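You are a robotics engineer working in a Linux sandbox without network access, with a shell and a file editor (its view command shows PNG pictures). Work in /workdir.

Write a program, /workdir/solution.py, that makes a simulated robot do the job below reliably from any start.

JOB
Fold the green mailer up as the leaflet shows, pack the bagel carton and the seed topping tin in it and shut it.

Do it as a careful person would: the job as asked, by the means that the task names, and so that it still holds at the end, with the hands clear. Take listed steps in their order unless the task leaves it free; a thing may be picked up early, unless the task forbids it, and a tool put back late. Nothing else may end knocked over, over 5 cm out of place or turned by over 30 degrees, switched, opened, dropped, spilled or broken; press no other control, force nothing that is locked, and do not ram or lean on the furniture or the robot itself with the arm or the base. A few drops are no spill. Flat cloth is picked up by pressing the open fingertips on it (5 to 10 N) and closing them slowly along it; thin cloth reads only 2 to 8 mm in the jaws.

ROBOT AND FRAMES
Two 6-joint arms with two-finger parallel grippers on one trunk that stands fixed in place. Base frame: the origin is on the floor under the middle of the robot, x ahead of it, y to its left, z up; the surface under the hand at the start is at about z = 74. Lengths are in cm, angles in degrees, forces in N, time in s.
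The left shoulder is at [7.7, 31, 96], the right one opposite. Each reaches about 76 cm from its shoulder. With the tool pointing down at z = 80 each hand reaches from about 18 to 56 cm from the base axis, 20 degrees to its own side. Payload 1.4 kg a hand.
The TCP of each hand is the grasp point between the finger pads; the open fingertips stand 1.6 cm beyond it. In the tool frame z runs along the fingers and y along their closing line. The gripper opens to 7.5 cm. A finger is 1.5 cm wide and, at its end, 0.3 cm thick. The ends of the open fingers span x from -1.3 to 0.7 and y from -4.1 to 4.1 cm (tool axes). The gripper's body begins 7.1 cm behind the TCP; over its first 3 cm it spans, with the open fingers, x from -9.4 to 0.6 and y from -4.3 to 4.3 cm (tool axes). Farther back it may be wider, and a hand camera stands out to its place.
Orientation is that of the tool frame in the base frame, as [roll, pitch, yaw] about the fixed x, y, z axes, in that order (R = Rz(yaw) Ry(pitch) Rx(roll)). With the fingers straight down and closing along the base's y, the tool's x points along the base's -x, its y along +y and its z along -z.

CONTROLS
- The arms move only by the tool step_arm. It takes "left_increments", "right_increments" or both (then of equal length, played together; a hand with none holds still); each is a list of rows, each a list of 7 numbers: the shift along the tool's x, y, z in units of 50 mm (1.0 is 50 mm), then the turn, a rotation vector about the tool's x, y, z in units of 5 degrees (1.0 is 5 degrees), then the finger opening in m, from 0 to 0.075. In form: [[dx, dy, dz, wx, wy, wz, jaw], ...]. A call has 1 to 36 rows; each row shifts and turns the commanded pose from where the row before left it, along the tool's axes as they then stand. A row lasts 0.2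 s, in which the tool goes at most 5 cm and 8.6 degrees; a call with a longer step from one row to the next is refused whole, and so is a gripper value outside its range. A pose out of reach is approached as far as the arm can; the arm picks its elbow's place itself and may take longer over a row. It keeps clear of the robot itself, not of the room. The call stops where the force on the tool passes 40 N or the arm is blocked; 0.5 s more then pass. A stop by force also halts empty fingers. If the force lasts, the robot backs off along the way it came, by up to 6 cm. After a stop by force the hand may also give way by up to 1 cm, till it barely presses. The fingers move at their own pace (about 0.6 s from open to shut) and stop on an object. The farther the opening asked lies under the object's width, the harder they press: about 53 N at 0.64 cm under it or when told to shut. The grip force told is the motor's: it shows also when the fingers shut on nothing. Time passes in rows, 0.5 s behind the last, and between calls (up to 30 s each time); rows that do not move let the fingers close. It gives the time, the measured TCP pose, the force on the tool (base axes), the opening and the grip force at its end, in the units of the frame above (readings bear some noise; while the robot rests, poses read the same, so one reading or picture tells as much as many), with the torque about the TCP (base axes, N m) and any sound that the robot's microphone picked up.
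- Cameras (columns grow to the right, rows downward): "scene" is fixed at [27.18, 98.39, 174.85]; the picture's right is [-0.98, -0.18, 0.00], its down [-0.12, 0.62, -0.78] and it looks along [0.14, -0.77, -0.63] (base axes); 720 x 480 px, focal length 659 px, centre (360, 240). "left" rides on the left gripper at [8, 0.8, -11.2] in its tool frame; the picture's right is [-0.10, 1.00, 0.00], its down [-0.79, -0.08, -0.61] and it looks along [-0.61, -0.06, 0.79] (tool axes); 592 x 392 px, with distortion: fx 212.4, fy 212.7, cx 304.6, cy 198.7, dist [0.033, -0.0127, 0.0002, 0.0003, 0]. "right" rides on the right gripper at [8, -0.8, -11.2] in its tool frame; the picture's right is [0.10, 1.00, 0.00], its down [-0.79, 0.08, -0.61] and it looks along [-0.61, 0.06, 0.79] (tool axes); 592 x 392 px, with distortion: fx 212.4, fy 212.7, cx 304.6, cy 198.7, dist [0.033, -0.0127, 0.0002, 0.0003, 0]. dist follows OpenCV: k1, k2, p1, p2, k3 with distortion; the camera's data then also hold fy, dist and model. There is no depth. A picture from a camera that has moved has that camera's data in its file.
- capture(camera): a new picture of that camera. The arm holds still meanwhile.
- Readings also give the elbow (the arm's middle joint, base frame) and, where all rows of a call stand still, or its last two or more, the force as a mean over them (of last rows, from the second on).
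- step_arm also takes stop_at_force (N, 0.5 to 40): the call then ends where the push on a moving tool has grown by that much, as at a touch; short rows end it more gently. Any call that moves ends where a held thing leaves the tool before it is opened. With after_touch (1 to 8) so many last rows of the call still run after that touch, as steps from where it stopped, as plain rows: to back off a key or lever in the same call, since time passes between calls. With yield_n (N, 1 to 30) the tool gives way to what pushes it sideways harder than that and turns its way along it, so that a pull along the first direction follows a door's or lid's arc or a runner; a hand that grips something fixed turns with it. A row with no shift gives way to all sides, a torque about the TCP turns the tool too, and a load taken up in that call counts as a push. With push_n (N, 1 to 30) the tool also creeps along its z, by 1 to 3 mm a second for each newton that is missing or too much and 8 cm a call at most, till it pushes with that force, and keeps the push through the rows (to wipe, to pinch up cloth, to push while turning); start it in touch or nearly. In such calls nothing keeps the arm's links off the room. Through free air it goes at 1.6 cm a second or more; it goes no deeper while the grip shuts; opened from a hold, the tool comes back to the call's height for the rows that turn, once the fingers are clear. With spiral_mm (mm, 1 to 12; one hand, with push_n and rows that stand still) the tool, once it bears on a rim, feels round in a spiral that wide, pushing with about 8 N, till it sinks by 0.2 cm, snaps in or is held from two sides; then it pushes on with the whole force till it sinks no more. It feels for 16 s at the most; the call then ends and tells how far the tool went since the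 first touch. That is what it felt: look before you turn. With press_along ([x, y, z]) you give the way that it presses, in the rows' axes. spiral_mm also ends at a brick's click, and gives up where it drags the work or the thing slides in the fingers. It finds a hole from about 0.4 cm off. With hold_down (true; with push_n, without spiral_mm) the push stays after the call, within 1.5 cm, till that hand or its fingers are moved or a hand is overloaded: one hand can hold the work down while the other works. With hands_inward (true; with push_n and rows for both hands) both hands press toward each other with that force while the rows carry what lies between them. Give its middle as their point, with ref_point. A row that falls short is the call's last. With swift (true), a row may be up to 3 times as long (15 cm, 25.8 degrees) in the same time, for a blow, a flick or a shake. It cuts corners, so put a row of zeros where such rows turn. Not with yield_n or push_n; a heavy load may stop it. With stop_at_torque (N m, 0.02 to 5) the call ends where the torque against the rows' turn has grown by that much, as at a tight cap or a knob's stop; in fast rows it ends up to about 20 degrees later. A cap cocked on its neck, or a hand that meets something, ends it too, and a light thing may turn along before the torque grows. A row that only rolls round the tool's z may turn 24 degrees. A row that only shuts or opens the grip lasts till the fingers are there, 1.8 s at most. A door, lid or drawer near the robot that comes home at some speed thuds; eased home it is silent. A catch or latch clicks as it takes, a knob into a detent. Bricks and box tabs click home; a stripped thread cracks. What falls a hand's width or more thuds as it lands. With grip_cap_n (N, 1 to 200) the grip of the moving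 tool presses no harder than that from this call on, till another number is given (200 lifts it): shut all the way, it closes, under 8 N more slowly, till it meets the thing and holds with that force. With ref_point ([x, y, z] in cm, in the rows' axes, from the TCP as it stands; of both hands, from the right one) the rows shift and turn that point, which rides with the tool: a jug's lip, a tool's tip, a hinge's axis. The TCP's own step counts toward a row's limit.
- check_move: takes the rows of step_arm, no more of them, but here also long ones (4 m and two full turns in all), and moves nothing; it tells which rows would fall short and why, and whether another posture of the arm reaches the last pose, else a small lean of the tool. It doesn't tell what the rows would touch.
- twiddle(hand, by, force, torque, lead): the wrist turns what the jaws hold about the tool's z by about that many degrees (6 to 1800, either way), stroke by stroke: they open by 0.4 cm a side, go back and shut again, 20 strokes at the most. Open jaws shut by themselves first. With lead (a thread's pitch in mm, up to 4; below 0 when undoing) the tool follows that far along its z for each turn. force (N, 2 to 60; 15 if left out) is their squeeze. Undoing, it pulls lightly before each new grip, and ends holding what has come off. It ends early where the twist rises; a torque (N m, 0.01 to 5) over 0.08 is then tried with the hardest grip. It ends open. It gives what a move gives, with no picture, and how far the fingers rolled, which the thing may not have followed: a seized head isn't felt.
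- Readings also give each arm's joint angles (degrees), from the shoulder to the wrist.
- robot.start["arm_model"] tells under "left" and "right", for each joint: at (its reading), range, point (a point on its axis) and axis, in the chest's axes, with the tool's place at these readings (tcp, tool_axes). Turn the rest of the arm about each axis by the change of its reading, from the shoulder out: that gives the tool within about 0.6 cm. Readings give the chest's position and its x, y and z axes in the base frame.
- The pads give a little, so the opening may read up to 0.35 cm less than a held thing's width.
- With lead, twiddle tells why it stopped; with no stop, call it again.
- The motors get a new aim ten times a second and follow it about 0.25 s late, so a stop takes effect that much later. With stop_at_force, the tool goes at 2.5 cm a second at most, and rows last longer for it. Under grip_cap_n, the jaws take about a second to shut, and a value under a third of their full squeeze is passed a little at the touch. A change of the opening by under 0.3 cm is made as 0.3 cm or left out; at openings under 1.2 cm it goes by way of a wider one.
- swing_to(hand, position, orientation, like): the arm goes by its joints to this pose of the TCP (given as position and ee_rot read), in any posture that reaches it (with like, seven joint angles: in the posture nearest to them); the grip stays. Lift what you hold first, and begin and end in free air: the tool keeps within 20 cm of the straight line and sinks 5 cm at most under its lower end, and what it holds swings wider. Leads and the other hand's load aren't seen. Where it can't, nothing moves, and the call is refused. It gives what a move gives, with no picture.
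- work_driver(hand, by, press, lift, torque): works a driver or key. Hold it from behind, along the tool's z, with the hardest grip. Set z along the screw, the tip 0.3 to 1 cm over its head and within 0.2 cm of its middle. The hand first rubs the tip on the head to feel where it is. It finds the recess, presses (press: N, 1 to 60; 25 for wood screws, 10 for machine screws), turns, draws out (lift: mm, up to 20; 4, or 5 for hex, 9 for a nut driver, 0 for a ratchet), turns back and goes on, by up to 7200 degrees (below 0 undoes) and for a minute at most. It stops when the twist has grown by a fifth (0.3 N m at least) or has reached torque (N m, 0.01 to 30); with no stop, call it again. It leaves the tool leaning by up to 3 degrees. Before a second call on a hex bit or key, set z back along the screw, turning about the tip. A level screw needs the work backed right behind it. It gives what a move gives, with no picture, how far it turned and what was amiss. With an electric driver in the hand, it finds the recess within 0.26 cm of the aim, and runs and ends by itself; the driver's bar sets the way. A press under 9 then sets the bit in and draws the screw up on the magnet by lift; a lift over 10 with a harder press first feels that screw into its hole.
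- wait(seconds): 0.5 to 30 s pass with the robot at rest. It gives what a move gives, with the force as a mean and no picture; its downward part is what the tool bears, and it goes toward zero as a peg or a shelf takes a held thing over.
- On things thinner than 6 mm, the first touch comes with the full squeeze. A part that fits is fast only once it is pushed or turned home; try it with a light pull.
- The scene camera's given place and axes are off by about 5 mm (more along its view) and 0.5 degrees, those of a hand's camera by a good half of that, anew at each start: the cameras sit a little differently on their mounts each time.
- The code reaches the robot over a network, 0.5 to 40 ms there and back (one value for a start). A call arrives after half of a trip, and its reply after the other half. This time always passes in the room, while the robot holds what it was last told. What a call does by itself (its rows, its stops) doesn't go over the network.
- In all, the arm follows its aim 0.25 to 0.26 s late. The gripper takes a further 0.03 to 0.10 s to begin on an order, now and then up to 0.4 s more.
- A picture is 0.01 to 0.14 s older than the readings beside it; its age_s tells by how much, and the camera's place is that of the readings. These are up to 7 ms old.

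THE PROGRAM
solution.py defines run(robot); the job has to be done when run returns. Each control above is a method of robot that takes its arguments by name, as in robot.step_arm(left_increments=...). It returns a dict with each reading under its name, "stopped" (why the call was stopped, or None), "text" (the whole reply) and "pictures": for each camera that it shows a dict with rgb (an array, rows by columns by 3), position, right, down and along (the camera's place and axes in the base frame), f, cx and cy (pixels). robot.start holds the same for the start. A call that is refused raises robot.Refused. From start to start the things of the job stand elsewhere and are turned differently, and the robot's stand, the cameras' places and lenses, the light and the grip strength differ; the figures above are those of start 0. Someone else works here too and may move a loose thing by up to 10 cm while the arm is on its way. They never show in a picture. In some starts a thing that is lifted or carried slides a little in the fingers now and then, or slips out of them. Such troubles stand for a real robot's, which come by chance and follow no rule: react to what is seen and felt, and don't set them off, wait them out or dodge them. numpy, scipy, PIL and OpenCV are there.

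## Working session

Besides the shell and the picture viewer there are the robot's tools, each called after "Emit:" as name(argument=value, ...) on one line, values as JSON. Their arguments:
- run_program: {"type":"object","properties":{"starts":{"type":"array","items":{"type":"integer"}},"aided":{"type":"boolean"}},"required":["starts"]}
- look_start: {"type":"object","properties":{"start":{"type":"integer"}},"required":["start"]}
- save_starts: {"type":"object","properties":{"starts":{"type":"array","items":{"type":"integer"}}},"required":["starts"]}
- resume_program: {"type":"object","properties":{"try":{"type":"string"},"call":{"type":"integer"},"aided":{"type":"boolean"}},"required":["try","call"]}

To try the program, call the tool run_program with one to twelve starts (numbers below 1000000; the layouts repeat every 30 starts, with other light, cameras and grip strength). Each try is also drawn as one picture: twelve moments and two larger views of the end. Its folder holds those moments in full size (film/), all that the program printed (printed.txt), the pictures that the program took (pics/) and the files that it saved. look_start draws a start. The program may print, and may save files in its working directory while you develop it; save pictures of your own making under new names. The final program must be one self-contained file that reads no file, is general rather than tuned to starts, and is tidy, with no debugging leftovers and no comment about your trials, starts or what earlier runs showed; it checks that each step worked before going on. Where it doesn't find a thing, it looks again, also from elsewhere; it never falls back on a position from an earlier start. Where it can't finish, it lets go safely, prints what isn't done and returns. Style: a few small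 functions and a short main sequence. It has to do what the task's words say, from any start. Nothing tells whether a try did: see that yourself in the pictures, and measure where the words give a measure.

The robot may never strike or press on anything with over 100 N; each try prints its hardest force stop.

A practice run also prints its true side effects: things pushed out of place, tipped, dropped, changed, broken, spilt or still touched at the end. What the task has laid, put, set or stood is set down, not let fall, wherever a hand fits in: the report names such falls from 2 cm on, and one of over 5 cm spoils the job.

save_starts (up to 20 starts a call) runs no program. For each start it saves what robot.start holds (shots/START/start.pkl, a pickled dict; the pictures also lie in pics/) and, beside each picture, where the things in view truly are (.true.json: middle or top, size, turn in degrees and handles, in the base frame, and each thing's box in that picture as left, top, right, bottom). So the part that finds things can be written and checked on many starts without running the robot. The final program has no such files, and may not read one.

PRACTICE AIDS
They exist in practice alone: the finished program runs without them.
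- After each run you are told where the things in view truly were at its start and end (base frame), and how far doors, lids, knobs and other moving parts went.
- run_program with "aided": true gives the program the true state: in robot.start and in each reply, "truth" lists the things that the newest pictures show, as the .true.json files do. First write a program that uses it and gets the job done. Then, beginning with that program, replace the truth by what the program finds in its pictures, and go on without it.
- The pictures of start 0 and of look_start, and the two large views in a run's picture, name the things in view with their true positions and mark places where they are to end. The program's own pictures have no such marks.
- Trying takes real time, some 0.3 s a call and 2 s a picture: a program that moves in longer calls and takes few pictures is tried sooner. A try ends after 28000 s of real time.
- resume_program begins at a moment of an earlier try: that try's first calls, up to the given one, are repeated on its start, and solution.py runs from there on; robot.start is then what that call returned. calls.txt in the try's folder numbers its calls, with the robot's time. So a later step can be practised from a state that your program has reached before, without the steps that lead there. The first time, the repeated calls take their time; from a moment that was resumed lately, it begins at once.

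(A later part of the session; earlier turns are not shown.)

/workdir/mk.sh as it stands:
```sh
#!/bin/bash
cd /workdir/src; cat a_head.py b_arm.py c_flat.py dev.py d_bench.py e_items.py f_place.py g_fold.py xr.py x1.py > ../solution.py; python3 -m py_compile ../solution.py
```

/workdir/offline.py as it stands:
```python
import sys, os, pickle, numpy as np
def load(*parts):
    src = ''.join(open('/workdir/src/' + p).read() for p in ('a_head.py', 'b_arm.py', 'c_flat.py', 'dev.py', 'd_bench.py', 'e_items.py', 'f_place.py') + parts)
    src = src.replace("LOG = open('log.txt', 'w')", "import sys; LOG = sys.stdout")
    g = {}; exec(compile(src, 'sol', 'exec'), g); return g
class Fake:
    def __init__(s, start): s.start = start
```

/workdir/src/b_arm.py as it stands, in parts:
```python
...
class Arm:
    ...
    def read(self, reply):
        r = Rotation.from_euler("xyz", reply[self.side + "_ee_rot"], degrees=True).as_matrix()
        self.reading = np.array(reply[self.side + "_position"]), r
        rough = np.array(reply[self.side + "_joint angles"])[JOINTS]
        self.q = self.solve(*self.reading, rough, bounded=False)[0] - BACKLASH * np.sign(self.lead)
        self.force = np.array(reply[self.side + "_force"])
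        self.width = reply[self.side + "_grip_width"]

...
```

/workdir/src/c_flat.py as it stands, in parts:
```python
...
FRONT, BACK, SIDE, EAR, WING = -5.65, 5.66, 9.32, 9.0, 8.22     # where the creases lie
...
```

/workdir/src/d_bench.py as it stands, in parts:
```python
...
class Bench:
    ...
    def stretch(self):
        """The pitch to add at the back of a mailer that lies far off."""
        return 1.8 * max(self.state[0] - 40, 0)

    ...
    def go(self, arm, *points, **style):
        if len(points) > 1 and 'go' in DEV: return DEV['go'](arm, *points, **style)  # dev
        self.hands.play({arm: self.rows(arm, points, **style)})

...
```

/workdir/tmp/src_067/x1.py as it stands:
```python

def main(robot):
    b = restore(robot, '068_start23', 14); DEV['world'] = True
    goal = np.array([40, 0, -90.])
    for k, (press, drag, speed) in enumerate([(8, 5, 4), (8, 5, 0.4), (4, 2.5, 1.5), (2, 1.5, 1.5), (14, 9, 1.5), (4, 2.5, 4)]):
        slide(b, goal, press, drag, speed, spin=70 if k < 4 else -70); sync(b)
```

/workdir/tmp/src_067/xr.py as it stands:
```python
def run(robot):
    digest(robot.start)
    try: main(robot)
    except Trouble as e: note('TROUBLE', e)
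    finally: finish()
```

```bash
cd /workdir && cat src/g_fold.py src/xr.py src/x1.py
```

```text
# ---------------------------------------------------------------- ears, front wall and back wall

class Flap:
    """A panel that lies flat: a point on its crease, the way it points (X or -Y) and its length."""

    def __init__(self, u, v, out, length, **style):
        self.crease, self.out, self.length = np.array([u, v, 0.0]), out, length
        self.style = dict(dict(finger=-1) if out[0] else dict(finger=1, roll=90), **style)

    def at(self, angle, beyond=0, up=0, push=0, down=0, lift=0, **style):
        """A point by the panel's free edge when it stands at an angle, with forces along it, down and across it."""
        ray, onward = (self.out * np.cos(a * RAD) + Z * np.sin(a * RAD) for a in (angle, angle + 90))
        return (*(self.crease + (self.length + beyond) * ray + up * Z), dict(force=lift * onward - push * ray - down * Z, **style))


def peel(bench, arm, flap):
    """Lifts a flat ear by friction on its edge, far enough for it to stay ajar."""
    at = flap.at
    bench.go(arm, at(0, 1.2, 3, lean=10), at(0, 1.0, 1), at(0, 0.9, 0.4), at(0, 0.8), at(0, 0.7, down=2), at(0, 0.3, push=1, down=2),
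             at(0, push=2, down=2), at(0, push=4, down=2), at(0, push=4, down=1), jaw=7, **flap.style)
    bench.go(arm, at(2, push=4, lean=10), at(7, push=4), at(15, push=4, lean=6), at(25, push=4, lean=0), at(35, push=3, lean=-5),
             at(42, push=3, lean=-8), at(42, 1.0), at(30, 2.0, lean=5), jaw=7, **flap.style)


def fold_over(bench, arm, flap):
    """Gets under an ear that is ajar and presses it right over, so that it springs back to upright."""
    at = flap.at
    bench.go(arm, at(15, 2, lean=32), at(0, 1.3, 1), at(0, 0.8, 0.4), at(0, 0.2, 0.4), at(1, -0.2, 0.4), at(8, -0.6, 0.2), at(20, -1.0),
             *[at(angle, -1.4) for angle in range(35, 156, 20)], at(165, -1.4, 0.2), at(171, -1.4, 0.2, down=2), at(171, -1.4, 0.1, down=5), **flap.style)
    bench.go(arm, at(150, -1.4, lean=32), at(120, -1.2), at(90, -0.8), at(70, 0), at(70, 3), **flap.style)


def stand_back_ear(bench, arm, other):
    """Creases an ear of the back wall, so that it stands up as a handle."""
    name, ear = arm.side + " back ear", Flap(EAR, 8.7, X, 4.95, pitch=10 + bench.stretch())

    def look():
        bench.go(arm, (16, 10, 7), lean=10, pitch=ear.style["pitch"], jaw=7)
        bench.look(arm, other, at=[name])
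    bench.go(other, (5, 2, 9), lean=30, roll=90, jaw=7)
    bench.press(other, 5, 2, 18, lean=30, roll=90)
    look()
    for _ in until(lambda: bench.angle(name) > 81, 8, f"the {name} does not stand"):
        if bench.angle(name) < 11:
            peel(bench, arm, ear)
        else:
            fold_over(bench, arm, ear)
            bench.expect({name: 88})
            bench.rise(arm, 2)
        look()
    bench.aside(arm, 2)
    bench.aside(other, 8)


def loosen_front_wall(bench):
    """Holds the front wall down and lifts the rest by the standing back ear, which leaves the wall ajar.
    It is set down askew, which gives a hand room between the wall and the robot."""
    left, right = bench.hands.arms
    bench.press(left, 5, -7.8, 20, jaw=2.4, lean=20, roll=90)
    grasp, pitch = (EAR, 8.2, 2.2), 14 + bench.stretch()
    bench.go(right, (EAR, 7.5, 9), grasp, pitch=pitch, jaw=4.5)
    bench.hands.grip(right, 0, 12)
    lifts = [(*grasp, dict(fold=raised(FRONT, -a), pitch=pitch - a / 2, force=f * Z))
             for a, f in ((5, 1), (15, 2), (35, 2), (62, 2), (62, 2), (28, 0), (15, 0), (4, 0), (0, 0))]
    bench.go(right, *lifts[:6])
    bench.go(left, (5, -8.2, 0.5), (6, -9, 3), (15, -8, 7), jaw=2.4, lean=20, roll=90)
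    bench.state[:3] = bench.home + [0.4 * max(39 - bench.home[0], 0), 4, 42]
    bench.go(right, *lifts[5:], speed=2)
    bench.hands.grip(right, 4)
    bench.aside(right, 6)
    bench.aside(left, 3)


def crease_front_wall(bench):
    """Pushes the front wall, which is ajar, up and right over, so that it springs back to upright."""
    left, right = bench.hands.arms
    front = Flap(7, FRONT, -Y, 6.05, lean=0, pitch=23)
    at = front.at
    bench.go(left, (2, 6.4, 10), lean=30, roll=90, jaw=7)
    bench.press(left, 2, 6.4, 22, lean=30, roll=90)
    if bench.angle("front") < 60:
        start = [at(35, 1.6, pitch=23), at(15, 0.7), at(6, 0.4), at(18, 0, -1.3),
                 *[at(angle, 0, -1.3, lift=lift, push=0.5) for angle, lift in ((25, 1), (35, 2), (45, 3), (60, 3), (75, 3))]]
    else:
        start = [at(55, 3, pitch=23), at(50, -0.5)]
    bench.go(right, (14, -9, 9, dict(pitch=8)), *start, *[at(angle, -1.2, lift=3, lean=angle / 4 - 17) for angle in (90, 110, 130, 150)],
             at(163, -1.2, 0.2), at(170, -1.2, 0.2), *[at(172, -1.2, 0.1)] * 14, **front.style)
    bench.go(right, at(150, -1.2, lean=20), at(120, -1.2), at(90, -0.8, lean=5), at(70, 0), at(70, 3), **front.style)
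    bench.aside(right, 2)
    bench.aside(left, 9)


def stand_front_wall(bench):
    for i in until(lambda: bench.angle("front") > 81.5, 6, "the front wall does not stand"):
        if bench.angle("front") < 17:
            loosen_front_wall(bench)
            bench.expect({"front": 25})
        else:
            crease_front_wall(bench)
            bench.expect({"front": 82, "left front ear": -18, "right front ear": -18})
        bench.look(*bench.hands.arms, at=["front"])


def fold_front_ear(bench, arm, other):
    """Sweeps an ear of the standing front wall round and pinches it flat against the wall, which the other hand holds."""
    def at(angle, radius=3.3, w=2.8, **style):
        u, v = polar(radius, angle)
        return EAR + u, FRONT + v, w, style
    name, hold, style = arm.side + " front ear", (5, FRONT - 0.4, 3.8), dict(lean=35, pitch=-5, roll=90, jaw=7, finger=-1)
    for _ in until(lambda: bench.angle(name) > 72, 3, f"the {name} does not stay in"):
        bench.go(other, (*hold[:2], 8.5), hold, (*hold, dict(jaw=0)), hold, hold, (*hold, dict(force=-6 * Z)), (*hold, dict(force=-12 * Z)),
                 lean=30, pitch=6, roll=90, jaw=4)
        bench.look(arm)
        bench.go(arm, at(-75, 4, 9, jaw=0), at(-75, 4), at(-60), at(-40), at(-20, jaw=2), at(0, jaw=4), at(20, jaw=7),
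                 *[at(angle) for angle in range(40, 141, 20)], **style)
        bench.go(arm, at(150, jaw=5), at(160, jaw=3), at(170, jaw=1.5), at(174, jaw=0.8), at(174), at(174), **style)
        bench.go(arm, at(160, jaw=3), at(130, jaw=6), at(90), at(60), at(60, w=9), **style)
        bench.let_go(other)
        bench.aside(other, 6)
        bench.aside(arm, 2)
        bench.expect({name: 90})
        bench.look(arm, other, at=[name, "front"])


def square_up(bench):
    """Slides the mailer by its front wall back to where the hands reach all of it."""
    right = bench.hands.right
    hold, style = (3, FRONT - 0.6, 3.8), dict(lean=15, pitch=5, roll=90)
    for _ in until(lambda: np.all(np.abs(wrap(bench.state[:3] - bench.home)) < [1, 3, 5]), 4, "the mailer does not slide"):
        bench.go(right, (*hold[:2], 8.5), hold, jaw=4, **style)
        bench.hands.grip(right, 0)
        bench.state[:3] = bench.home
        bench.go(right, hold, speed=1.5, **style)
        bench.hands.settle(right)
        bench.let_go(right)
        bench.aside(right, 6)
        bench.look(*bench.hands.arms)


def raise_back_wall(bench):
    """Turns the back wall up by its ears: halfway with the right hand, the rest with the left, which keeps hold."""
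    def at(angle, along, out, pitch, down=0):
        return EAR, BACK + along, CARD / 2 + out, dict(fold=raised(BACK, angle), pitch=pitch, force=-down * Z)
    hands = bench.hands
    left, right = hands.arms
    bench.go(right, (EAR + 2, 7, 11, dict(pitch=6)), at(0, 3, 8, 5), at(0, 3, 2.8, 5), jaw=4)
    hands.grip(right, 0)
    bench.go(right, *[at(angle, 3, 2.8, 5, 2) for angle in (8, 20, 32, 43, 43)])
    bench.go(left, (EAR + 2, 4, 12, dict(pitch=6)), at(42, 7.3, 7.8, -38), at(42, 3.3, 2.8, -38), jaw=4)
    hands.grip(left, 0)
    bench.state[:3] = 39, 0, -90
    hands.play({right: bench.rows(right, [at(43, 3, 2.8, 5, 2)] * 2, 1.5), left: bench.rows(left, [at(42, 3.3, 2.8, -38, 2)] * 2, 1.5)})
    bench.let_go(right)
    bench.go(right, (EAR, 2, 9), (18, -3, 12, dict(pitch=30, lean=15, roll=50, jaw=7)), pitch=45, jaw=4)
    bench.go(left, *[at(angle, 3.3, 2.8, -38, 4) for angle in (55, 68, 80, 89, 89)])
    bench.expect({"back": 88})
    bench.look(right, at=["back", "lid"])


# ---------------------------------------------------------------- side walls

def roll_side(bench, arm, other, hold, pitch):
    """Raises a side wall and rolls its inner half over the ears.  The other hand pinches the mailer at hold."""
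    side = Flap(SIDE, 0, X, 12.9, lean=45, pitch=25, finger=1)
    at = side.at

    def tip_up(degrees):
        bench.go(other, hold, hold, pitch=pitch, fold=(SIDE * X, turn(Y, degrees)), force=-4 * Z * (degrees == 0))

    def over(angle, lean, jaw=7.4):
        u, w = polar(4.6, angle)
        return 8.85 + u, 0, 6.6 + w, dict(lean=lean, pitch=36, jaw=jaw, force=np.array([-w, 0, u]) / 2)
    bench.go(arm, at(0, 3, 6), at(0, 2.5, 1), **side.style)
    tip_up(7)
    bench.go(arm, at(0, 1, 0.7), at(0, -0.6, 0.7), at(6, -0.5, 0.3), **side.style)
    tip_up(0)
    bench.go(arm, *[at(angle, -0.4, -1.3 * np.cos(angle * RAD), lift=1) for angle in (20, 32, 45)],
             at(58, -1.3, lift=1, pitch=32, lean=38), at(72, -1.5, lift=1, lean=30, jaw=3), at(86, -1.7, lift=1, lean=24, jaw=7.4),
             at(98, -1.7, lift=1, lean=20), speed=1.5, **side.style)
    bench.go(arm, over(120, 18), over(140, 14), over(160, 10), over(180, 8), over(200, 8, 7), over(222, 5, 5), over(242, 2, 3.4),
             over(255, 0, 2.4), over(266, 0, 1.6), speed=0.9, **side.style)
    if bench.hands.grip(arm, 0) < 0.6:
        raise Trouble(f"the {arm.side} wall has not rolled over")
    bench.go(arm, (EAR, 0, 2.4), (EAR, 0, 2.4), pitch=36)
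    bench.expect({f"{arm.side} {name}": 90 for name in ("outer", "top", "inner")})


def leave_side(bench, arm, v=0):
    bench.let_go(arm, 2.6)
    bench.go(arm, (EAR, min(v, 0) - 1.5, 5 + v), (EAR, -3, 9), jaw=2.6, pitch=36)


def lock_side(bench, arm):
    """Strokes the inner half of the rolled wall down until its tabs are in their slots, and presses them home."""
    hands = bench.hands
    hands.heard = ""
    for i in until(lambda: hands.heard.count("click") >= 2, 6, f"the {arm.side} wall's tabs have not clicked"):
        if i:
            bench.aside(arm, 1)
            bench.look(arm)
            bench.go(arm, (EAR, -3, 9), (EAR, -2, 5), jaw=3, pitch=24)
        hands.grip(arm, 2)
        bench.go(arm, (EAR, -1.5, 3.6), jaw=2, pitch=24)
        hands.grip(arm, 0, 7)
        bench.go(arm, *[(EAR, -1.5, w, dict(force=-f * Z)) for w, f in ((3.6, 8), (3.5, 14), (3.1, 17), (2.6, 18), (2.1, 18), (1.6, 18), (1.4, 18))], pitch=24)
        leave_side(bench, arm)
        bench.go(arm, (8.8, -1, 9), (8.8, -1, 7.3), *[(8.8, -1, 6.6, dict(force=-f * Z)) for f in (5, 12, 20, 20, 0)], (8.8, -1, 9), lean=14, pitch=12, roll=90)
    bench.aside(arm, 1)


def right_side(bench):
    left, right = bench.hands.arms
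    roll_side(bench, right, left, (EAR, 2.9, 3.5), 51)
    lock_side(bench, right)
    bench.look(right)


def left_side(bench):
    left, right = bench.hands.arms
    bench.go(right, (EAR, -3, 9), (EAR, -2, 5), (EAR, 0, 2.6), jaw=3, pitch=36)
    bench.hands.grip(right, 0)
    bench.let_go(left, 3)
    bench.go(left, (EAR, 0, 7), (EAR + 1, -2, 10), pitch=51, jaw=3)
    bench.aside(left, 1)
    bench.look(left)
    roll_side(bench, left, right, (EAR, 0, 2.6), 36)
    leave_side(bench, right)
    bench.aside(right, 1)
    lock_side(bench, left)
    bench.look(left, right, at=["lid"])


# ---------------------------------------------------------------- the lid

BESIDE = dict(lean=60, pitch=0, roll=90)


def crease_wing(bench, arm):
    """Sweeps a wing of the standing lid round and pinches it flat against the lid."""
    def at(angle, radius=3.8, **style):
        u, v = polar(radius, angle)
        return WING + u, BACK - v, 13, style
    style = dict(BESIDE, jaw=7, finger=1)
    bench.go(arm, (18, 0, 16, dict(jaw=2)), (18, BACK + 2.5, 14), at(-35, 4.5), at(-15), at(0, jaw=4), at(20, jaw=7), speed=2.5, **style)
    bench.go(arm, *[at(angle) for angle in range(40, 141, 20)], at(150, jaw=5), at(160, jaw=3), at(170, jaw=1.5), at(174, jaw=1.2),
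             speed=1, **style)
    bench.hands.grip(arm, 0)


def fold_wings(bench):
    """Each hand holds the lid while the other creases the wing on its side."""
    hands, names = bench.hands, ["left wing", "right wing"]
    left, right = hands.arms
    bench.go(left, (18, 0, 16), (18, BACK, 15), (10, BACK + 0.2, 14), (5, BACK + 0.2, 13), jaw=5, **BESIDE)
    hands.grip(left, 0)
    bench.look(right)
    crease_wing(bench, right)
    hands.grip(left, 4)
    bench.go(left, (10, BACK, 14), (18, BACK, 15), jaw=4, **BESIDE)
    bench.expect({"right wing": 170})
    bench.look(left)
    crease_wing(bench, left)
    for arm in (right, left):
        hands.grip(arm, 2.5)
        bench.go(arm, (4.6, BACK - 1.5, 13, dict(jaw=5)), (6, BACK - 2.5, 13, dict(jaw=7.4)), (9, BACK - 2.5, 13), (14, BACK - 2.5, 14), speed=1.5, **BESIDE)
        bench.aside(arm, 1)
    bench.expect(dict.fromkeys(names, 100))
    bench.look(left, right, at=names)


def on_lid(lid, tuck, along, out=0.0, u=2, **style):
    """A point on the tuck flap, or before its crease on the lid, with the creases at these angles."""
    w, v = np.sum([polar(LID + min(along, 0), lid), polar(max(along, 0), lid + tuck), polar(out, lid + tuck - 90)], 0)
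    return u, BACK - v, CARD / 2 + WALL + w, style


def crease_tuck(bench, arm):
    """Pinches the tuck flap and turns it forward, bending the lid back to give the wrist room."""
    def at(lid, tuck, along=3.8):
        return on_lid(lid, tuck, along, over=max(lid + tuck, 3))
    style = dict(lean=25, roll=90)
    bench.go(arm, (16, 0, 24), (4, BACK - 0.5, 25), at(0, 0), over=10, jaw=4, speed=3, **style)
    bench.hands.grip(arm, 0)
    bench.go(arm, at(-10, 25), at(-25, 55), at(-42, 85), *[at(-58, 113)] * 6, at(-40, 85), at(-24, 62), speed=1.5, **style)
    bench.hands.grip(arm, 3)
    bench.go(arm, at(-24, 62, 8), jaw=3, **style)


def tuck_in(bench, arm):
    """Straddles the corner of lid and tuck flap, leads the flap into the tray and presses the lid down."""
    def at(lid, tuck, over, push):
        w, v = np.add(polar(push, lid + tuck + 90), polar(np.clip(lid / 20, 0, 2.5), lid + 90))
        return on_lid(lid, tuck, 3.9, 0.15, over=over, force=np.array([0, -v, w]))
    style = dict(lean=12, roll=90, jaw=4.4, finger=1)
    bench.go(arm, on_lid(-22, 60, 7, 2, over=25), on_lid(-22, 60, 4.5, 1.5), at(-18, 62, 22, 0), at(-8, 70, 20, 1), at(0, 82, 18, 2), at(8, 95, 16, 3),
             at(18, 106, 18, 4), at(30, 112, 22, 4.5), at(42, 114, 28, 4.5), at(52, 114, 34, 4.5), at(59, 114, 36, 4.5), at(66, 112, 32, 4.5),
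             at(72, 108, 26, 4), speed=0.7, **style)
    style.update(finger=-1, jaw=7.4, over=5)
    bench.go(arm, *[on_lid(lid, 0, -3, 0.15, force=-2 * Z) for lid in (72, 72, 72, 77, 83, 90)], on_lid(90, 0, -3, force=-6 * Z), speed=1, **style)
    bench.go(arm, on_lid(90, 0, -3, 1), on_lid(90, 0, -3, 8), speed=1, **style)


def shut_lid(bench):
    left, right = bench.hands.arms
    bench.go(left, (16, -3, 11), (8.75, -0.5, 9), (8.75, -0.5, 7.2), *[(8.75, -0.5, 6.7, dict(force=-f * Z)) for f in (4, 10, 18, 18)], lean=38, pitch=8)
    bench.look(right)
    crease_tuck(bench, right)
    bench.expect({"lid": -22, "tuck": 55})
    bench.look(right, at=["lid", "tuck"])
    tuck_in(bench, right)
    bench.go(left, (8.75, -0.5, 6.8), (11, -1, 10), lean=38, pitch=8)
    bench.aside(left, 1)
    bench.aside(right, 1)
    bench.expect({"lid": 90, "tuck": 90})
    bench.look(left, right, at=["lid", "tuck"])

def stages(b, items):
    L, R = b.hands.arms
    def first(): lay_out(b, items); DEV['world'] = False; b.aside(L, 1); b.aside(R, 1)
    def packing(i):
        for a in (L, R): b.go(a, (26, -4, 13), lean=15, roll=90, jaw=7)
        pack(b, items[i], CARD + 2.2 * i); b.look(L, R)
    return dict(lay=first, lbe=lambda: stand_back_ear(b, L, R), rbe=lambda: stand_back_ear(b, R, L), front=lambda: stand_front_wall(b),
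                square=lambda: square_up(b), rfe=lambda: fold_front_ear(b, R, L), lfe=lambda: fold_front_ear(b, L, R), back=lambda: raise_back_wall(b),
                right=lambda: right_side(b), left=lambda: left_side(b), carton=lambda: packing(0), tin=lambda: packing(1),
                wings=lambda: fold_wings(b), shut=lambda: shut_lid(b))
def run(robot):
    DEV['items'] = items = [Item("bagel carton", (11.8, 5.6, 2.2), "left"), Item("seed topping tin", (5.4, 5.4, 1.7), "right")]
    digest(robot.start)
    try:
        if FROM: b = restore(robot, *FROM[:2])
        else: hands = Hands(robot); b = DEV['bench'] = Bench(hands, Eyes(hands)); DEV['world'] = True
        todo = stages(b, items); names = list(todo)
        if 'custom' in globals(): return custom(b, items)
        for name in names[names.index(FROM[2]) if FROM else 0:names.index(UNTIL) + 1]:
            snapshot(); note('STAGE', name, DEV['n'])
            slow(b, name in SLOW)
            todo[name]()
        note('STAGE end', DEV['n'])
    except Trouble as e: note('TROUBLE', e)
    finally: finish()
FROM, UNTIL, SLOW = None, 'shut', ()
```

```bash
cd /workdir && cat dry.py && cat last.sh sum.sh && cat vt.py && ls runs | tail -12
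```

```text
from offline import *
ZC=np.load('/workdir/tmp/coll.npy')
def spheres(a,q):
    p,r,P,A=a.chain(q); r=r*[1,a.sign,1]; z=ZC; T=z[12:].reshape(-1,4)
    d=P[3]-P[2]; n=np.cross(d/np.linalg.norm(d),A[3])
    c=[P[2]+d*k+n*(z[4]+z[5]*k) for k in (0.3,0.5,0.65,0.8,0.9)]+[P[3],(P[3]+P[4])/2,P[4],P[4]+A[4]*z[7]]
    return np.vstack([c,p+T[:,:3]@r.T]),np.r_[[z[0]]*5,z[1],z[2],z[3],z[6],T[:,3]]
NAMES=['fore']*5+['j4','j45','j5','j5b']+['fing']*2+['body']*4+['mot']*2+['cam']*2+['body']*4
def guard(L,ql,R,qr):
    (a,ra),(b,rb)=spheres(L,ql),spheres(R,qr)
    d=np.linalg.norm(a[:,None]-b,axis=-1)-ra[:,None]-rb; i,j=np.unravel_index(d.argmin(),d.shape)
    return d.min(),NAMES[i]+'/'+NAMES[j]
from scipy.spatial import cKDTree
import functools
def hexa(A,B,n=(9,3,8)):
    A,B=np.array(A,float),np.array(B,float); o=[]
    for t in np.linspace(0,1,n[2]):
        Q=A+(B-A)*t
        for a in np.linspace(0,1,n[0]):
            for c in np.linspace(0,1,n[1]): o.append((Q[0]*(1-a)+Q[1]*a)*(1-c)+(Q[3]*(1-a)+Q[2]*a)*c)
    return np.array(o)
def rect(x0,x1,y0,y1,z): return [[x0,y0,z],[x1,y0,z],[x1,y1,z],[x0,y1,z]]
@functools.lru_cache(None)
def cloud(j):
    o=[]
    for s in (-1,1):
        B=rect(-9.4,0.6,s*j/2,s*(j/2+2.2),-5)
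        o+=[hexa(rect(-.8,.7,s*j/2,s*(j/2+.3),1.6),B),hexa(B,rect(-9.4,0.6,s*j/2,s*(j/2+2.2),-6.8),(9,3,3))]
    o+=[hexa(rect(-9.4,.6,-4.5,4.5,-7),rect(-9.4,.6,-4.5,4.5,-8.6),(9,8,2)),hexa(rect(7,10.5,-2,2,-9.5),rect(7,10.5,-2,2,-13.5),(4,4,4))]
    o+=[np.array([[-4.4+3*np.cos(t),3*np.sin(t),z] for t in np.arange(0,6.28,.4) for z in np.arange(-9,-19,-1.2)]+[[x,0,-12.3] for x in range(-1,8)])]
    return np.vstack(o)
def hand(a,q,j):
    p,r=a.pose(q); return p+(cloud(round(float(j),1))-[0.1,0,1.6])@r.T
def touch(L,ql,jl,R,qr,jr):
    a,b=hand(L,ql,jl),hand(R,qr,jr); d=cKDTree(a).query(b)[0].min()
    for pts,(c,r) in ((a,spheres(R,qr)),(b,spheres(L,ql))):
        d=min(d,(np.linalg.norm(pts[:,None]-c[:9],axis=-1)-np.minimum(r[:9],4.6)).min())
    return d
def clearance(L,ql,R,qr): return guard(L,ql,R,qr)
BODY=np.array([[x,y,z] for x in (-9.4,-4.4,.6) for y in (-4.3,4.3) for z in (-7.1,-10)]+[[10,y,z] for y in (-2,2) for z in (-9.5,-13)]+[[-4.4+3.5*np.cos(t),3.5*np.sin(t),z] for t in np.arange(6) for z in (-13,-17,-21)])
LIDT=cKDTree([[u,5.66,w] for u in np.arange(-13.6,13.7,.4) for w in np.arange(6.5,23.2,.4) if abs(u)<7.9 or 8<w<16])
def make(pose=(38,0,-90),start=1):
    g=load('g_fold.py','xr.py'); H=g['Hands']
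    class Dry(H):
        log=[]; quiet=False
        def grip(s,a,jaw,cap=200): a.jaw=a.width=jaw; s.heard+='click'; return 0.9
        def settle(s,*a,**k): pass
        def play(s,plans,**o):
            n=max(map(len,plans.values())); best=(99,''); phys=99; wr=99; lid=99; low=99; lim=99; trunk=99
            for i in range(n):
                for a,rows in plans.items():
                    a.aim,a.jaw,f=rows[min(i,len(rows)-1)]; a.q=a.aim.copy(); a.width=a.jaw
                    a.cmd=a.q+(0 if f is None else np.asarray(f)@a.jacobian(a.q,a.pose()[0])[:3]/g['RAD']/100/g['STIFFNESS'])
                    p,r=a.pose(); pts=hand(a,a.q,a.jaw); low=min(low,pts[(pts-p)@r[:,2]<-4][:,2].min()-74)
                    l=g['local'](pts); l=l[(abs(l[:,0])<14)&(l[:,2]>6.8)&(l[:,2]<23.2)]
                    if len(l): lid=min(lid,5.5-l[:,1].max())
                    c,rr=spheres(a,a.q); wr=min(wr,(LIDT.query(g['local'](c[5:9]))[0]-np.minimum(rr[5:9],4.6)).min())
                    for q in (a.q,a.cmd): c,rr=spheres(a,q); trunk=min(trunk,(c[5:,0]-rr[5:]).min()-9,(152-q[2])/2); p=hand(a,q,min(a.jaw,4)); trunk=min(trunk,(p[:,0]-19+0.17*np.maximum(p[:,2]-81,0)+99*(abs(p[:,1])>25)+99*(p[:,2]>92)).min())
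                    lim=min(lim,np.minimum(a.cmd-a.low,a.high-a.cmd).min())
                phys=min(phys,touch(s.left,s.left.q,s.left.jaw,s.right,s.right.q,s.right.jaw))
                best=min(best,clearance(s.left,s.left.q,s.right,s.right.q),*[clearance(s.left,x,s.right,y) for x in (s.left.q,s.left.cmd) for y in (s.right.q,s.right.cmd)])
            s.log.append((best[0],phys,low,lim,trunk,lid,wr))
            if not s.quiet:
                print('%2d rows'%n,' '.join(a.side[0].upper()+g['fmt'](g['local'](a.pose()[0]))+g['fmt'](a.q,0) for a in plans),'| guard %.1f %s phys %.1f low %.1f lim %.0f trunk %.0f lid %.1f wr %.1f'%(*best,phys,low,lim,trunk,lid,wr))
    h=Dry(Fake(pickle.load(open(f'/workdir/shots/{start}/start.pkl','rb'))))
    for a in h.arms: a.cmd=a.q.copy()
    b=g['DEV']['bench']=g['Bench'](h,None); b.state=g['flat'](*pose); b.home=np.array([min(pose[0],max(pose[0]-2.8,39)),0,-90])
    def look(s,*arms,at=()):
        for k in at:
            if 'back ear' in k and s.angle(k)<11: s.state[g['SLOT'][k]]+=6
    g['Bench'].look=look
    return g,h,b
if __name__=='__main__':
    import sys
    show=sys.argv[1].split(',')
    for pose in sys.argv[2:] or ['39,0,-90']:
        g,h,b=make([float(x) for x in pose.split(',')]); print('POSE',pose)
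        h.quiet=True
        for a in h.arms: b.go(a,(22,-5,14),lean=10,pitch=10,roll=30)
        for name,f in g['stages'](b,None).items():
            if name in ('lay','carton','tin'): continue
            if name=='square': [b.go(a,(19,-2,14),lean=22,pitch=15,roll=60) for a in h.arms]
            h.log.clear(); h.quiet=name not in show; f()
            print('  %-6s guard %.1f phys %.1f low %.1f lim %.0f trunk %.1f lid %.1f wr %.1f'%(name,*np.min(h.log or [[99]*7],0)))
#!/bin/bash
ls -d /workdir/runs/* | sort | tail -${1:-1} | head -1
#!/bin/bash
# summary of the last N runs
for d in $(ls -d /workdir/runs/* | sort | tail -${1:-1}); do echo "== $(basename $d)"; grep -E "${2:-STAGE|SEE|TROUBLE|MISS|edge|in tray|stopped|force}" $d/log.txt | awk '/^STAGE/{printf "%s%s%s ", (n?"\n":""), $2, ":"$3; n=1; next} {sub(/^ +/,""); sub(/^SEE /,""); printf "\n   %s", substr($0,1,150)} END{print ""}'; done
from offline import *
from tools import montage
import cv2, glob, time
g=load()
NAME={'front':'front wall','back':'back wall','lid':'lid','tuck':'tuck flap'}
for s in ('left','right'):
    NAME.update({f'{s} front ear':f'{s} front ear',f'{s} back ear':f'{s} back ear',f'{s} outer':f'{s} outer wall',f'{s} top':f'{s} wall top',f'{s} inner':f'{s} inner wall',f'{s} wing':f'{s} lid wing'})
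def tstate(T,base=None):
    m=T['green mailer']; s=g['flat'](*m['centre'][:2],m['yaw'])
    for k,n in NAME.items():
        t=T.get('green mailer '+n)
        s[g['SLOT'][k]]=t['now'] if t else (base[g['SLOT'][k]] if base is not None else 0)
    return s
def mkview(d):
    d['picture']['rgb']=cv2.imread(d['file'])[:,:,::-1].copy()
    v=g['View'](d['name'],d['picture'],None); v.place,v.axes=d['place'].copy(),d['axes'].copy()
    v.play=np.repeat([0.06,0.13] if d['name']!='scene' else [0.03,0.02],3); v.n=d['n']; return v
def data_of(run):
    d=glob.glob(f'/workdir/runs/{run}*')[0]; data=pickle.load(open(d+'/dev.pkl','rb'))
    pics=sorted(glob.glob(d+'/pics/*.png'),key=lambda p:int(os.path.basename(p).split('_')[0])); pics=pics[len(pics)-len(data['views']):]
    for v,p in zip(data['views'],pics):
        assert v['name'] in os.path.basename(p),(v['n'],p)
        v['file']=p
    return data
def views_of(run): return data_of(run)['views']
def at_calls(run,*ns): return [d for d in views_of(run) if d['n'] in ns]
def overlay(v,s,k=1,gain=1.5):
    im=np.clip(v.picture['rgb'][:,:,::-1]*float(gain),0,255).astype(np.uint8); im=cv2.resize(im,None,fx=k,fy=k)
    sh=g['Shape'](s); px=v.project(sh.points); m=sh.draw(px*k+(k-1)/2,im.shape[:2])
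    im[(cv2.dilate(m,np.ones((3,3)))-m)>0]=(0,0,255)
    return im
np.set_printoptions(precision=2,suppress=True,linewidth=220)
070_start1
071_start1
071_start20
071_start25
072_start20
072_start25
073_start20
074_start20
074_start25
075_start25
076_start20
076_start25
```

```bash
cd /workdir && ./mk.sh && python3 dry.py rfe,front 39,0,-90 2>&1 | cut -c1-200 | head -70
```

```text
POSE 39,0,-90
  lbe    guard 5.7 phys 2.5 low 3.4 lim 32 trunk 13.0 lid -12.7 wr -3.8
  rbe    guard 5.5 phys 2.5 low 3.4 lim 32 trunk 13.5 lid -12.7 wr -3.9
10 rows L(-5.0 -7.8 0.3)(42 30 121 15 75 -46) | guard 13.1 j5b/body phys 10.9 low 4.3 lim 49 trunk 5 lid 0.8 wr 5.0
11 rows R(9.0 8.2 2.2)(27 49 81 37 96 26) | guard 7.8 body/cam phys 5.4 low 6.6 lim 38 trunk 14 lid -10.3 wr -0.3
10 rows R(9.0 5.6 8.5)(32 29 103 24 104 29) | guard 4.1 j5b/body phys 4.2 low 7.8 lim 45 trunk 3 lid -9.7 wr -1.0
 5 rows L(-15.0 -8.0 7.0)(28 10 130 30 72 -61) | guard 7.2 j5b/mot phys 6.2 low 4.7 lim 43 trunk 7 lid 9.0 wr 6.4
MISS right 0.3 at [51.12  2.8  76.2 ] q [36.06 83.06 13.47 67.88 88.56 -5.76]
11 rows R(9.0 8.1 2.2)(36 83 13 68 89 -6) | guard 9.5 j5b/j4 phys 10.6 low 6.6 lim 9 trunk 12 lid -10.0 wr -0.6
MISS right 0.5 at [51.    2.72 82.18] q [36.06 76.46 13.48 72.64 88.56 -5.75]
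 4 rows R(9.0 7.8 8.1)(36 76 13 73 89 -6) | guard 9.5 j5b/j4 phys 11.1 low 6.6 lim 9 trunk 21 lid -10.0 wr -0.6
 6 rows R(13.4 -13.5 14.0)(22 7 117 32 76 -32) | guard 11.7 j5b/mot phys 11.4 low 13.4 lim 35 trunk 16 lid -5.9 wr 2.4
 3 rows L(-13.5 1.4 10.0)(28 6 126 38 72 -61) | guard 19.0 body/body phys 16.2 low 11.2 lim 43 trunk 9 lid -1.9 wr 0.6
 5 rows L(-14.8 12.0 14.0)(7 4 121 37 71 -47) | guard 20.6 body/body phys 17.9 low 15.0 lim 47 trunk 11 lid -12.0 wr 4.1
 4 rows L(-2.0 6.4 10.0)(26 20 112 19 79 -19) | guard 14.4 body/body phys 11.3 low 13.8 lim 53 trunk 12 lid -10.9 wr 2.8
 7 rows L(-2.0 6.4 0.3)(26 34 119 -1 79 -19) | guard 15.6 body/body phys 12.4 low 3.9 lim 50 trunk 5 lid -6.6 wr -3.9
43 rows R(7.0 -0.9 0.8)(34 39 108 10 68 -89) | guard 3.4 body/body phys 1.1 low 4.0 lim 16 trunk 4 lid 5.6 wr 5.5
 7 rows R(7.0 -8.8 8.5)(41 14 127 16 85 -89) | guard 3.7 body/body phys 2.5 low 5.7 lim 26 trunk 8 lid 6.2 wr 6.1
 3 rows R(7.0 -8.8 10.5)(41 11 125 21 85 -89) | guard 11.6 j4/body phys 9.5 low 12.1 lim 27 trunk 8 lid 13.5 wr 13.8
11 rows R(13.4 -13.5 14.0)(22 7 117 32 76 -32) | guard 11.8 j4/body phys 9.6 low 14.3 lim 32 trunk 11 lid 10.9 wr 14.5
 4 rows L(-2.0 6.4 9.3)(26 21 113 17 79 -19) | guard 14.6 body/body phys 11.5 low 4.1 lim 54 trunk 11 lid -6.6 wr -3.9
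 4 rows L(-14.8 12.0 14.0)(7 4 121 37 71 -47) | guard 17.0 body/body phys 13.6 low 14.3 lim 49 trunk 12 lid -12.0 wr 3.8
  front  guard 3.4 phys 1.1 low 3.9 lim 9 trunk 2.7 lid -12.0 wr -3.9
 6 rows L(-19.0 -2.0 14.0)(40 -21 142 35 102 23) | guard 21.7 body/body phys 19.9 low 17.9 lim 31 trunk 1 lid -9.0 wr 10.3
 6 rows R(19.0 -2.0 14.0)(18 45 60 69 64 -80) | guard 22.0 body/body phys 20.5 low 17.9 lim 17 trunk 18 lid 6.6 wr 15.5
  square guard 8.5 phys 8.3 low 7.9 lim 23 trunk 9.3 lid 0.2 wr 2.5
19 rows L(-5.0 -6.1 3.8)(38 21 129 6 71 -46) | guard 15.5 body/body phys 12.3 low 7.3 lim 31 trunk -3 lid 8.0 wr 6.1
20 rows R(6.7 -7.0 3.0)(31 25 126 14 58 -56) | guard 4.3 body/body phys 2.9 low 5.7 lim 38 trunk 7 lid 3.0 wr 3.9
 6 rows R(5.7 -5.7 2.8)(31 27 122 15 58 -56) | guard 3.8 body/body phys 1.9 low 5.8 lim 49 trunk 10 lid 5.8 wr 2.5
 8 rows R(10.8 -5.8 9.2)(23 15 121 33 56 -65) | guard 3.9 body/body phys 2.0 low 5.8 lim 47 trunk 11 lid 4.9 wr 2.7
 1 rows L(-5.0 -6.1 3.8)(38 21 129 6 71 -46) | guard 10.1 body/body phys 8.4 low 7.4 lim 44 trunk 9 lid 8.0 wr 6.1
 4 rows L(-5.0 -6.1 9.8)(38 12 124 20 71 -46) | guard 8.5 body/body phys 6.9 low 7.3 lim 44 trunk 9 lid 8.0 wr 6.1
 5 rows L(-19.0 -1.0 14.0)(15 5 120 34 73 -39) | guard 11.4 body/body phys 9.0 low 14.2 lim 49 trunk 11 lid 1.9 wr 8.0
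 3 rows R(10.8 -5.8 11.2)(23 13 119 38 56 -65) | guard 20.8 body/body phys 17.9 low 12.2 lim 48 trunk 12 lid 5.4 wr 6.8
 6 rows R(19.0 -1.0 14.0)(15 5 120 34 73 -39) | guard 22.1 body/body phys 19.4 low 15.0 lim 49 trunk 13 lid 2.0 wr 8.9
  rfe    guard 3.8 phys 1.9 low 5.7 lim 31 trunk -3.3 lid 1.9 wr 2.5
  lfe    guard 3.8 phys 1.9 low 5.7 lim 38 trunk 6.2 lid 1.9 wr 2.3
  back   guard 6.5 phys 9.0 low 2.4 lim 20 trunk 3.0 lid -12.0 wr -3.2
  right  guard 3.8 phys 3.5 low 2.2 lim 29 trunk -0.0 lid 0.9 wr 2.9
  left   guard 4.2 phys 6.7 low 2.4 lim 29 trunk -0.0 lid 0.9 wr 2.8
  wings  guard 9.4 phys 8.0 low 9.5 lim 21 trunk 15.6 lid -7.8 wr 6.3
  shut   guard 3.8 phys 4.5 low 9.3 lim 18 trunk 5.4 lid -7.0 wr 4.6
```

```bash
cd /workdir && python3 - <<'E'
import re
s=open('dry.py').read()
s=s.replace("            if name=='square': [b.go(a,(19,-2,14),lean=22,pitch=15,roll=60) for a in h.arms]\n","")
open('dry.py','w').write(s)
s=open('src/g_fold.py').read()
s=s.replace("bench.state[:3] = bench.home + [0.4 * max(39 - bench.home[0], 0), 4, 42]","bench.state[:3] = bench.home + [0.4 * max(39 - bench.home[0], 0), 2.5, 42]")
s=s.replace("grasp, pitch = (EAR, 8.2, 2.2), 14 + bench.stretch()","grasp, pitch = (EAR, 8.2, 2.2), 18 + bench.stretch()")
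open('src/g_fold.py','w').write(s)
E
./mk.sh && python3 dry.py none 39,0,-90 35,0,-90 43,0,-90 2>&1 | cut -c1-200 | head -70
```

```text
POSE 39,0,-90
  lbe    guard 5.7 phys 2.5 low 3.4 lim 32 trunk 13.0 lid -12.7 wr -3.8
  rbe    guard 5.5 phys 2.5 low 3.4 lim 32 trunk 13.5 lid -12.7 wr -3.9
  front  guard 3.4 phys 1.1 low 3.9 lim 14 trunk 2.2 lid -12.0 wr -3.9
  square guard 11.6 phys 9.7 low 7.9 lim 25 trunk 9.3 lid 0.5 wr 2.5
  rfe    guard 3.8 phys 1.9 low 5.7 lim 38 trunk 6.2 lid 1.9 wr 2.5
  lfe    guard 3.8 phys 1.9 low 5.7 lim 38 trunk 6.2 lid 1.9 wr 2.3
  back   guard 6.5 phys 9.0 low 2.4 lim 20 trunk 3.0 lid -12.0 wr -3.2
  right  guard 3.8 phys 3.5 low 2.2 lim 29 trunk -0.0 lid 0.9 wr 2.9
  left   guard 4.2 phys 6.7 low 2.4 lim 29 trunk -0.0 lid 0.9 wr 2.8
  wings  guard 9.4 phys 8.0 low 9.5 lim 21 trunk 15.6 lid -7.8 wr 6.3
  shut   guard 3.8 phys 4.5 low 9.3 lim 18 trunk 5.4 lid -7.0 wr 4.6
POSE 35,0,-90
  lbe    guard 5.5 phys 2.5 low 3.4 lim 39 trunk 9.0 lid -12.7 wr -3.9
  rbe    guard 5.4 phys 2.5 low 3.4 lim 39 trunk 9.5 lid -12.7 wr -4.0
  front  guard 3.4 phys 1.1 low 3.9 lim 16 trunk -1.8 lid -12.0 wr -3.9
  square guard 11.8 phys 9.9 low 7.9 lim 28 trunk 5.3 lid -0.9 wr 1.3
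  rfe    guard 3.8 phys 1.9 low 5.7 lim 29 trunk 2.4 lid 1.3 wr 2.6
  lfe    guard 3.8 phys 1.9 low 5.7 lim 29 trunk 2.4 lid 1.9 wr 2.4
  back   guard 6.5 phys 8.9 low 2.4 lim 27 trunk 3.0 lid -12.0 wr -3.2
  right  guard 3.8 phys 3.5 low 2.2 lim 29 trunk -0.0 lid 0.9 wr 2.9
  left   guard 4.2 phys 6.7 low 2.4 lim 29 trunk -0.0 lid 0.9 wr 2.8
  wings  guard 9.4 phys 8.0 low 9.5 lim 21 trunk 15.6 lid -7.8 wr 6.3
  shut   guard 3.8 phys 4.5 low 9.3 lim 18 trunk 5.4 lid -7.0 wr 4.6
POSE 43,0,-90
  lbe    guard 5.0 phys 2.5 low 3.3 lim 34 trunk 17.0 lid -11.9 wr -3.7
  rbe    guard 4.8 phys 2.5 low 3.3 lim 34 trunk 17.1 lid -11.9 wr -3.7
  front  guard 3.4 phys 1.1 low 3.9 lim 13 trunk 4.7 lid -12.0 wr -3.9
  square guard 11.7 phys 9.8 low 7.9 lim 24 trunk 10.5 lid 0.5 wr 2.4
  rfe    guard 3.8 phys 1.9 low 5.7 lim 41 trunk 7.3 lid 1.9 wr 2.5
  lfe    guard 3.8 phys 1.9 low 5.7 lim 41 trunk 7.3 lid 1.9 wr 2.3
  back   guard 6.5 phys 9.0 low 2.4 lim 18 trunk 3.0 lid -12.0 wr -3.2
  right  guard 3.8 phys 3.5 low 2.2 lim 29 trunk -0.0 lid 0.9 wr 2.9
  left   guard 4.2 phys 6.7 low 2.4 lim 29 trunk -0.0 lid 0.9 wr 2.8
  wings  guard 9.4 phys 8.0 low 9.5 lim 21 trunk 15.6 lid -7.8 wr 6.3
  shut   guard 3.8 phys 4.5 low 9.3 lim 18 trunk 5.4 lid -7.0 wr 4.6
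```

Emit:
run_program(starts=[20,25], aided=true)

```text
start 20: the program ran to its end; ended at 349 s after 256 calls; force stops 0; side effects: post box on the floor; picture: runs/077_start20/film.png
truly, at the start (base frame, cm): green mailer middle [46.4, -5.0, 74.1], turned -85.0 degrees; bagel carton middle [51.9, 32.2, 75.1], turned -96.0 degrees; green mailer inside top [46.8, -4.9, 74.3], turned -85.0 degrees; seed topping tin middle [65.1, -36.6, 74.8], turned -48.0 degrees; green mailer right inner wall middle [48.2, -24.3, 74.1], turned to 0.0 degrees (shut 90.0, open 0.0); green mailer right wall top middle [47.9, -20.9, 74.1], turned to 0.0 degrees (shut 90.0, open 0.0); green mailer right front ear middle [38.8, -17.2, 74.1], turned to -0.0 degrees (shut 90.0, open 0.0); green mailer left inner wall middle [44.5, 14.3, 74.1], turned to 0.0 degrees (shut 90.0, open 0.0)
truly, at the end (base frame, cm): green mailer middle [32.3, 25.8, 5.8], turned 46.0 degrees; bagel carton middle [52.2, 37.0, 75.1], turned 1.0 degrees; green mailer inside top [32.1, 25.9, 5.4], turned 46.0 degrees; seed topping tin middle [65.1, -36.6, 74.8], turned -48.0 degrees
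truly, parts that move: green mailer right inner wall turns from 90 (shut) to 0 (open) degrees: 0 at the start, 0 to 111 on the way, 101 at the end; green mailer right wall top turns from 90 (shut) to 0 (open) degrees: 0 at the start, 0 to 81.2 on the way, 78.2 at the end; green mailer right front ear turns from 90 (shut) to 0 (open) degrees: -0 at the start, -25.2 to 172 on the way, 89.5 at the end; green mailer left inner wall turns from 90 (shut) to 0 (open) degrees: 0 at the start, 0 to 106.8 on the way, 104.1 at the end; green mailer right outer wall turns from 90 (shut) to 0 (open) degrees: -0 at the start, -0 to 90.4 on the way, 89.7 at the end; green mailer left wall top turns from 90 (shut) to 0 (open) degrees: 0 at the start, 0 to 92.7 on the way, 75 at the end; green mailer left front ear turns from 90 (shut) to 0 (open) degrees: -0 at the start, -25.2 to 172 on the way, 89.5 at the end; green mailer left outer wall turns from 90 (shut) to 0 (open) degrees: -0 at the start, -0 to 90.4 on the way, 89.7 at the end

start 25: the program ran to its end; ended at 359 s after 263 calls; force stops 1, the hardest at 40 N; side effects: post box is still touched; post box left side is still touched; post box left inner is still touched; picture: runs/077_start25/film.png
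truly, at the start (base frame, cm): green mailer middle [44.5, -23.5, 74.1], turned -14.0 degrees; bagel carton middle [33.4, 28.3, 75.1], turned -153.0 degrees; green mailer inside top [44.6, -23.1, 74.3], turned -14.0 degrees; seed topping tin middle [35.7, -54.3, 74.8], turned -74.0 degrees; green mailer left front ear middle [31.2, -29.1, 74.1], turned to -0.0 degrees (shut 90.0, open 0.0); green mailer front wall middle [42.3, -32.0, 74.1], turned to 0.0 degrees (shut 90.0, open 0.0); green mailer left outer wall middle [32.3, -20.4, 74.1], turned to -0.0 degrees (shut 90.0, open 0.0); green mailer left wall top middle [29.0, -19.6, 74.1], turned to 0.0 degrees (shut 90.0, open 0.0); green mailer right front ear middle [53.5, -34.7, 74.1], turned to -0.0 degrees (shut 90.0, open 0.0); green mailer left inner wall middle [25.6, -18.7, 74.1], turned to 0.0 degrees (shut 90.0, open 0.0); green mailer right outer wall middle [56.6, -26.5, 74.1], turned to -0.0 degrees (shut 90.0, open 0.0); green mailer left back ear middle [35.4, -12.3, 74.1], turned to 0.0 degrees (shut 90.0, open 0.0); green mailer back wall middle [46.6, -14.9, 74.1], turned to -0.0 degrees (shut 90.0, open 0.0); green mailer right wall top middle [60.0, -27.4, 74.1], turned to 0.0 degrees (shut 90.0, open 0.0); green mailer right inner wall middle [63.3, -28.2, 74.1], turned to 0.0 degrees (shut 90.0, open 0.0); green mailer right back ear middle [57.7, -17.9, 74.1], turned to 0.0 degrees (shut 90.0, open 0.0)
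truly, at the end (base frame, cm): green mailer middle [36.9, 0.7, 74.2], turned -88.0 degrees; bagel carton middle [32.6, 37.9, 75.1], turned 180.0 degrees; green mailer inside top [37.3, 0.7, 74.3], turned -88.0 degrees; seed topping tin middle [35.7, -54.3, 74.8], turned -74.0 degrees; green mailer left outer wall middle [36.6, 10.0, 77.3], turned to 89.3 degrees (shut 90.0, open 0.0); green mailer left inner wall middle [36.6, 9.0, 77.6], turned to 98.2 degrees (shut 90.0, open 0.0); green mailer left front ear middle [33.4, 9.6, 77.3], turned to 89.5 degrees (shut 90.0, open 0.0); green mailer left back ear middle [39.8, 9.8, 77.3], turned to 89.5 degrees (shut 90.0, open 0.0); green mailer left wall top middle [36.6, 9.7, 80.6], turned to 73.9 degrees (shut 90.0, open 0.0); green mailer front wall middle [31.1, 0.5, 77.3], turned to 88.0 degrees (shut 90.0, open 0.0); green mailer back wall middle [42.6, 0.8, 77.3], turned to 88.4 degrees (shut 90.0, open 0.0); green mailer left lid wing middle [42.7, 11.3, 86.0], turned to 0.1 degrees (shut 90.0, open 0.0); green mailer right lid wing middle [43.2, -9.7, 86.0], turned to 0.1 degrees (shut 90.0, open 0.0); green mailer right wall top middle [37.1, -8.4, 80.5], turned to 77.9 degrees (shut 90.0, open 0.0); green mailer lid middle [43.0, 0.8, 85.9], turned to -1.2 degrees (shut 90.0, open 0.0); green mailer right outer wall middle [37.1, -8.7, 77.3], turned to 89.7 degrees (shut 90.0, open 0.0)
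truly, parts that move: green mailer left front ear turns from 90 (shut) to 0 (open) degrees: -0 at the start, -30 to 172 on the way, 89.5 at the end; green mailer front wall turns from 90 (shut) to 0 (open) degrees: 0 at the start, 0 to 147.7 on the way, 88 at the end; green mailer left outer wall turns from 90 (shut) to 0 (open) degrees: -0 at the start, -0 to 90.4 on the way, 89.3 at the end; green mailer left wall top turns from 90 (shut) to 0 (open) degrees: 0 at the start, 0 to 92.7 on the way, 73.9 at the end; green mailer right front ear turns from 90 (shut) to 0 (open) degrees: -0 at the start, -30 to 172 on the way, 89.5 at the end; green mailer left inner wall turns from 90 (shut) to 0 (open) degrees: 0 at the start, 0 to 98.2 on the way, 98.2 at the end; green mailer right outer wall turns from 90 (shut) to 0 (open) degrees: -0 at the start, -0 to 90.4 on the way, 89.7 at the end; green mailer left back ear turns from 90 (shut) to 0 (open) degrees: 0 at the start, 0 to 172 on the way, 89.5 at the end
```

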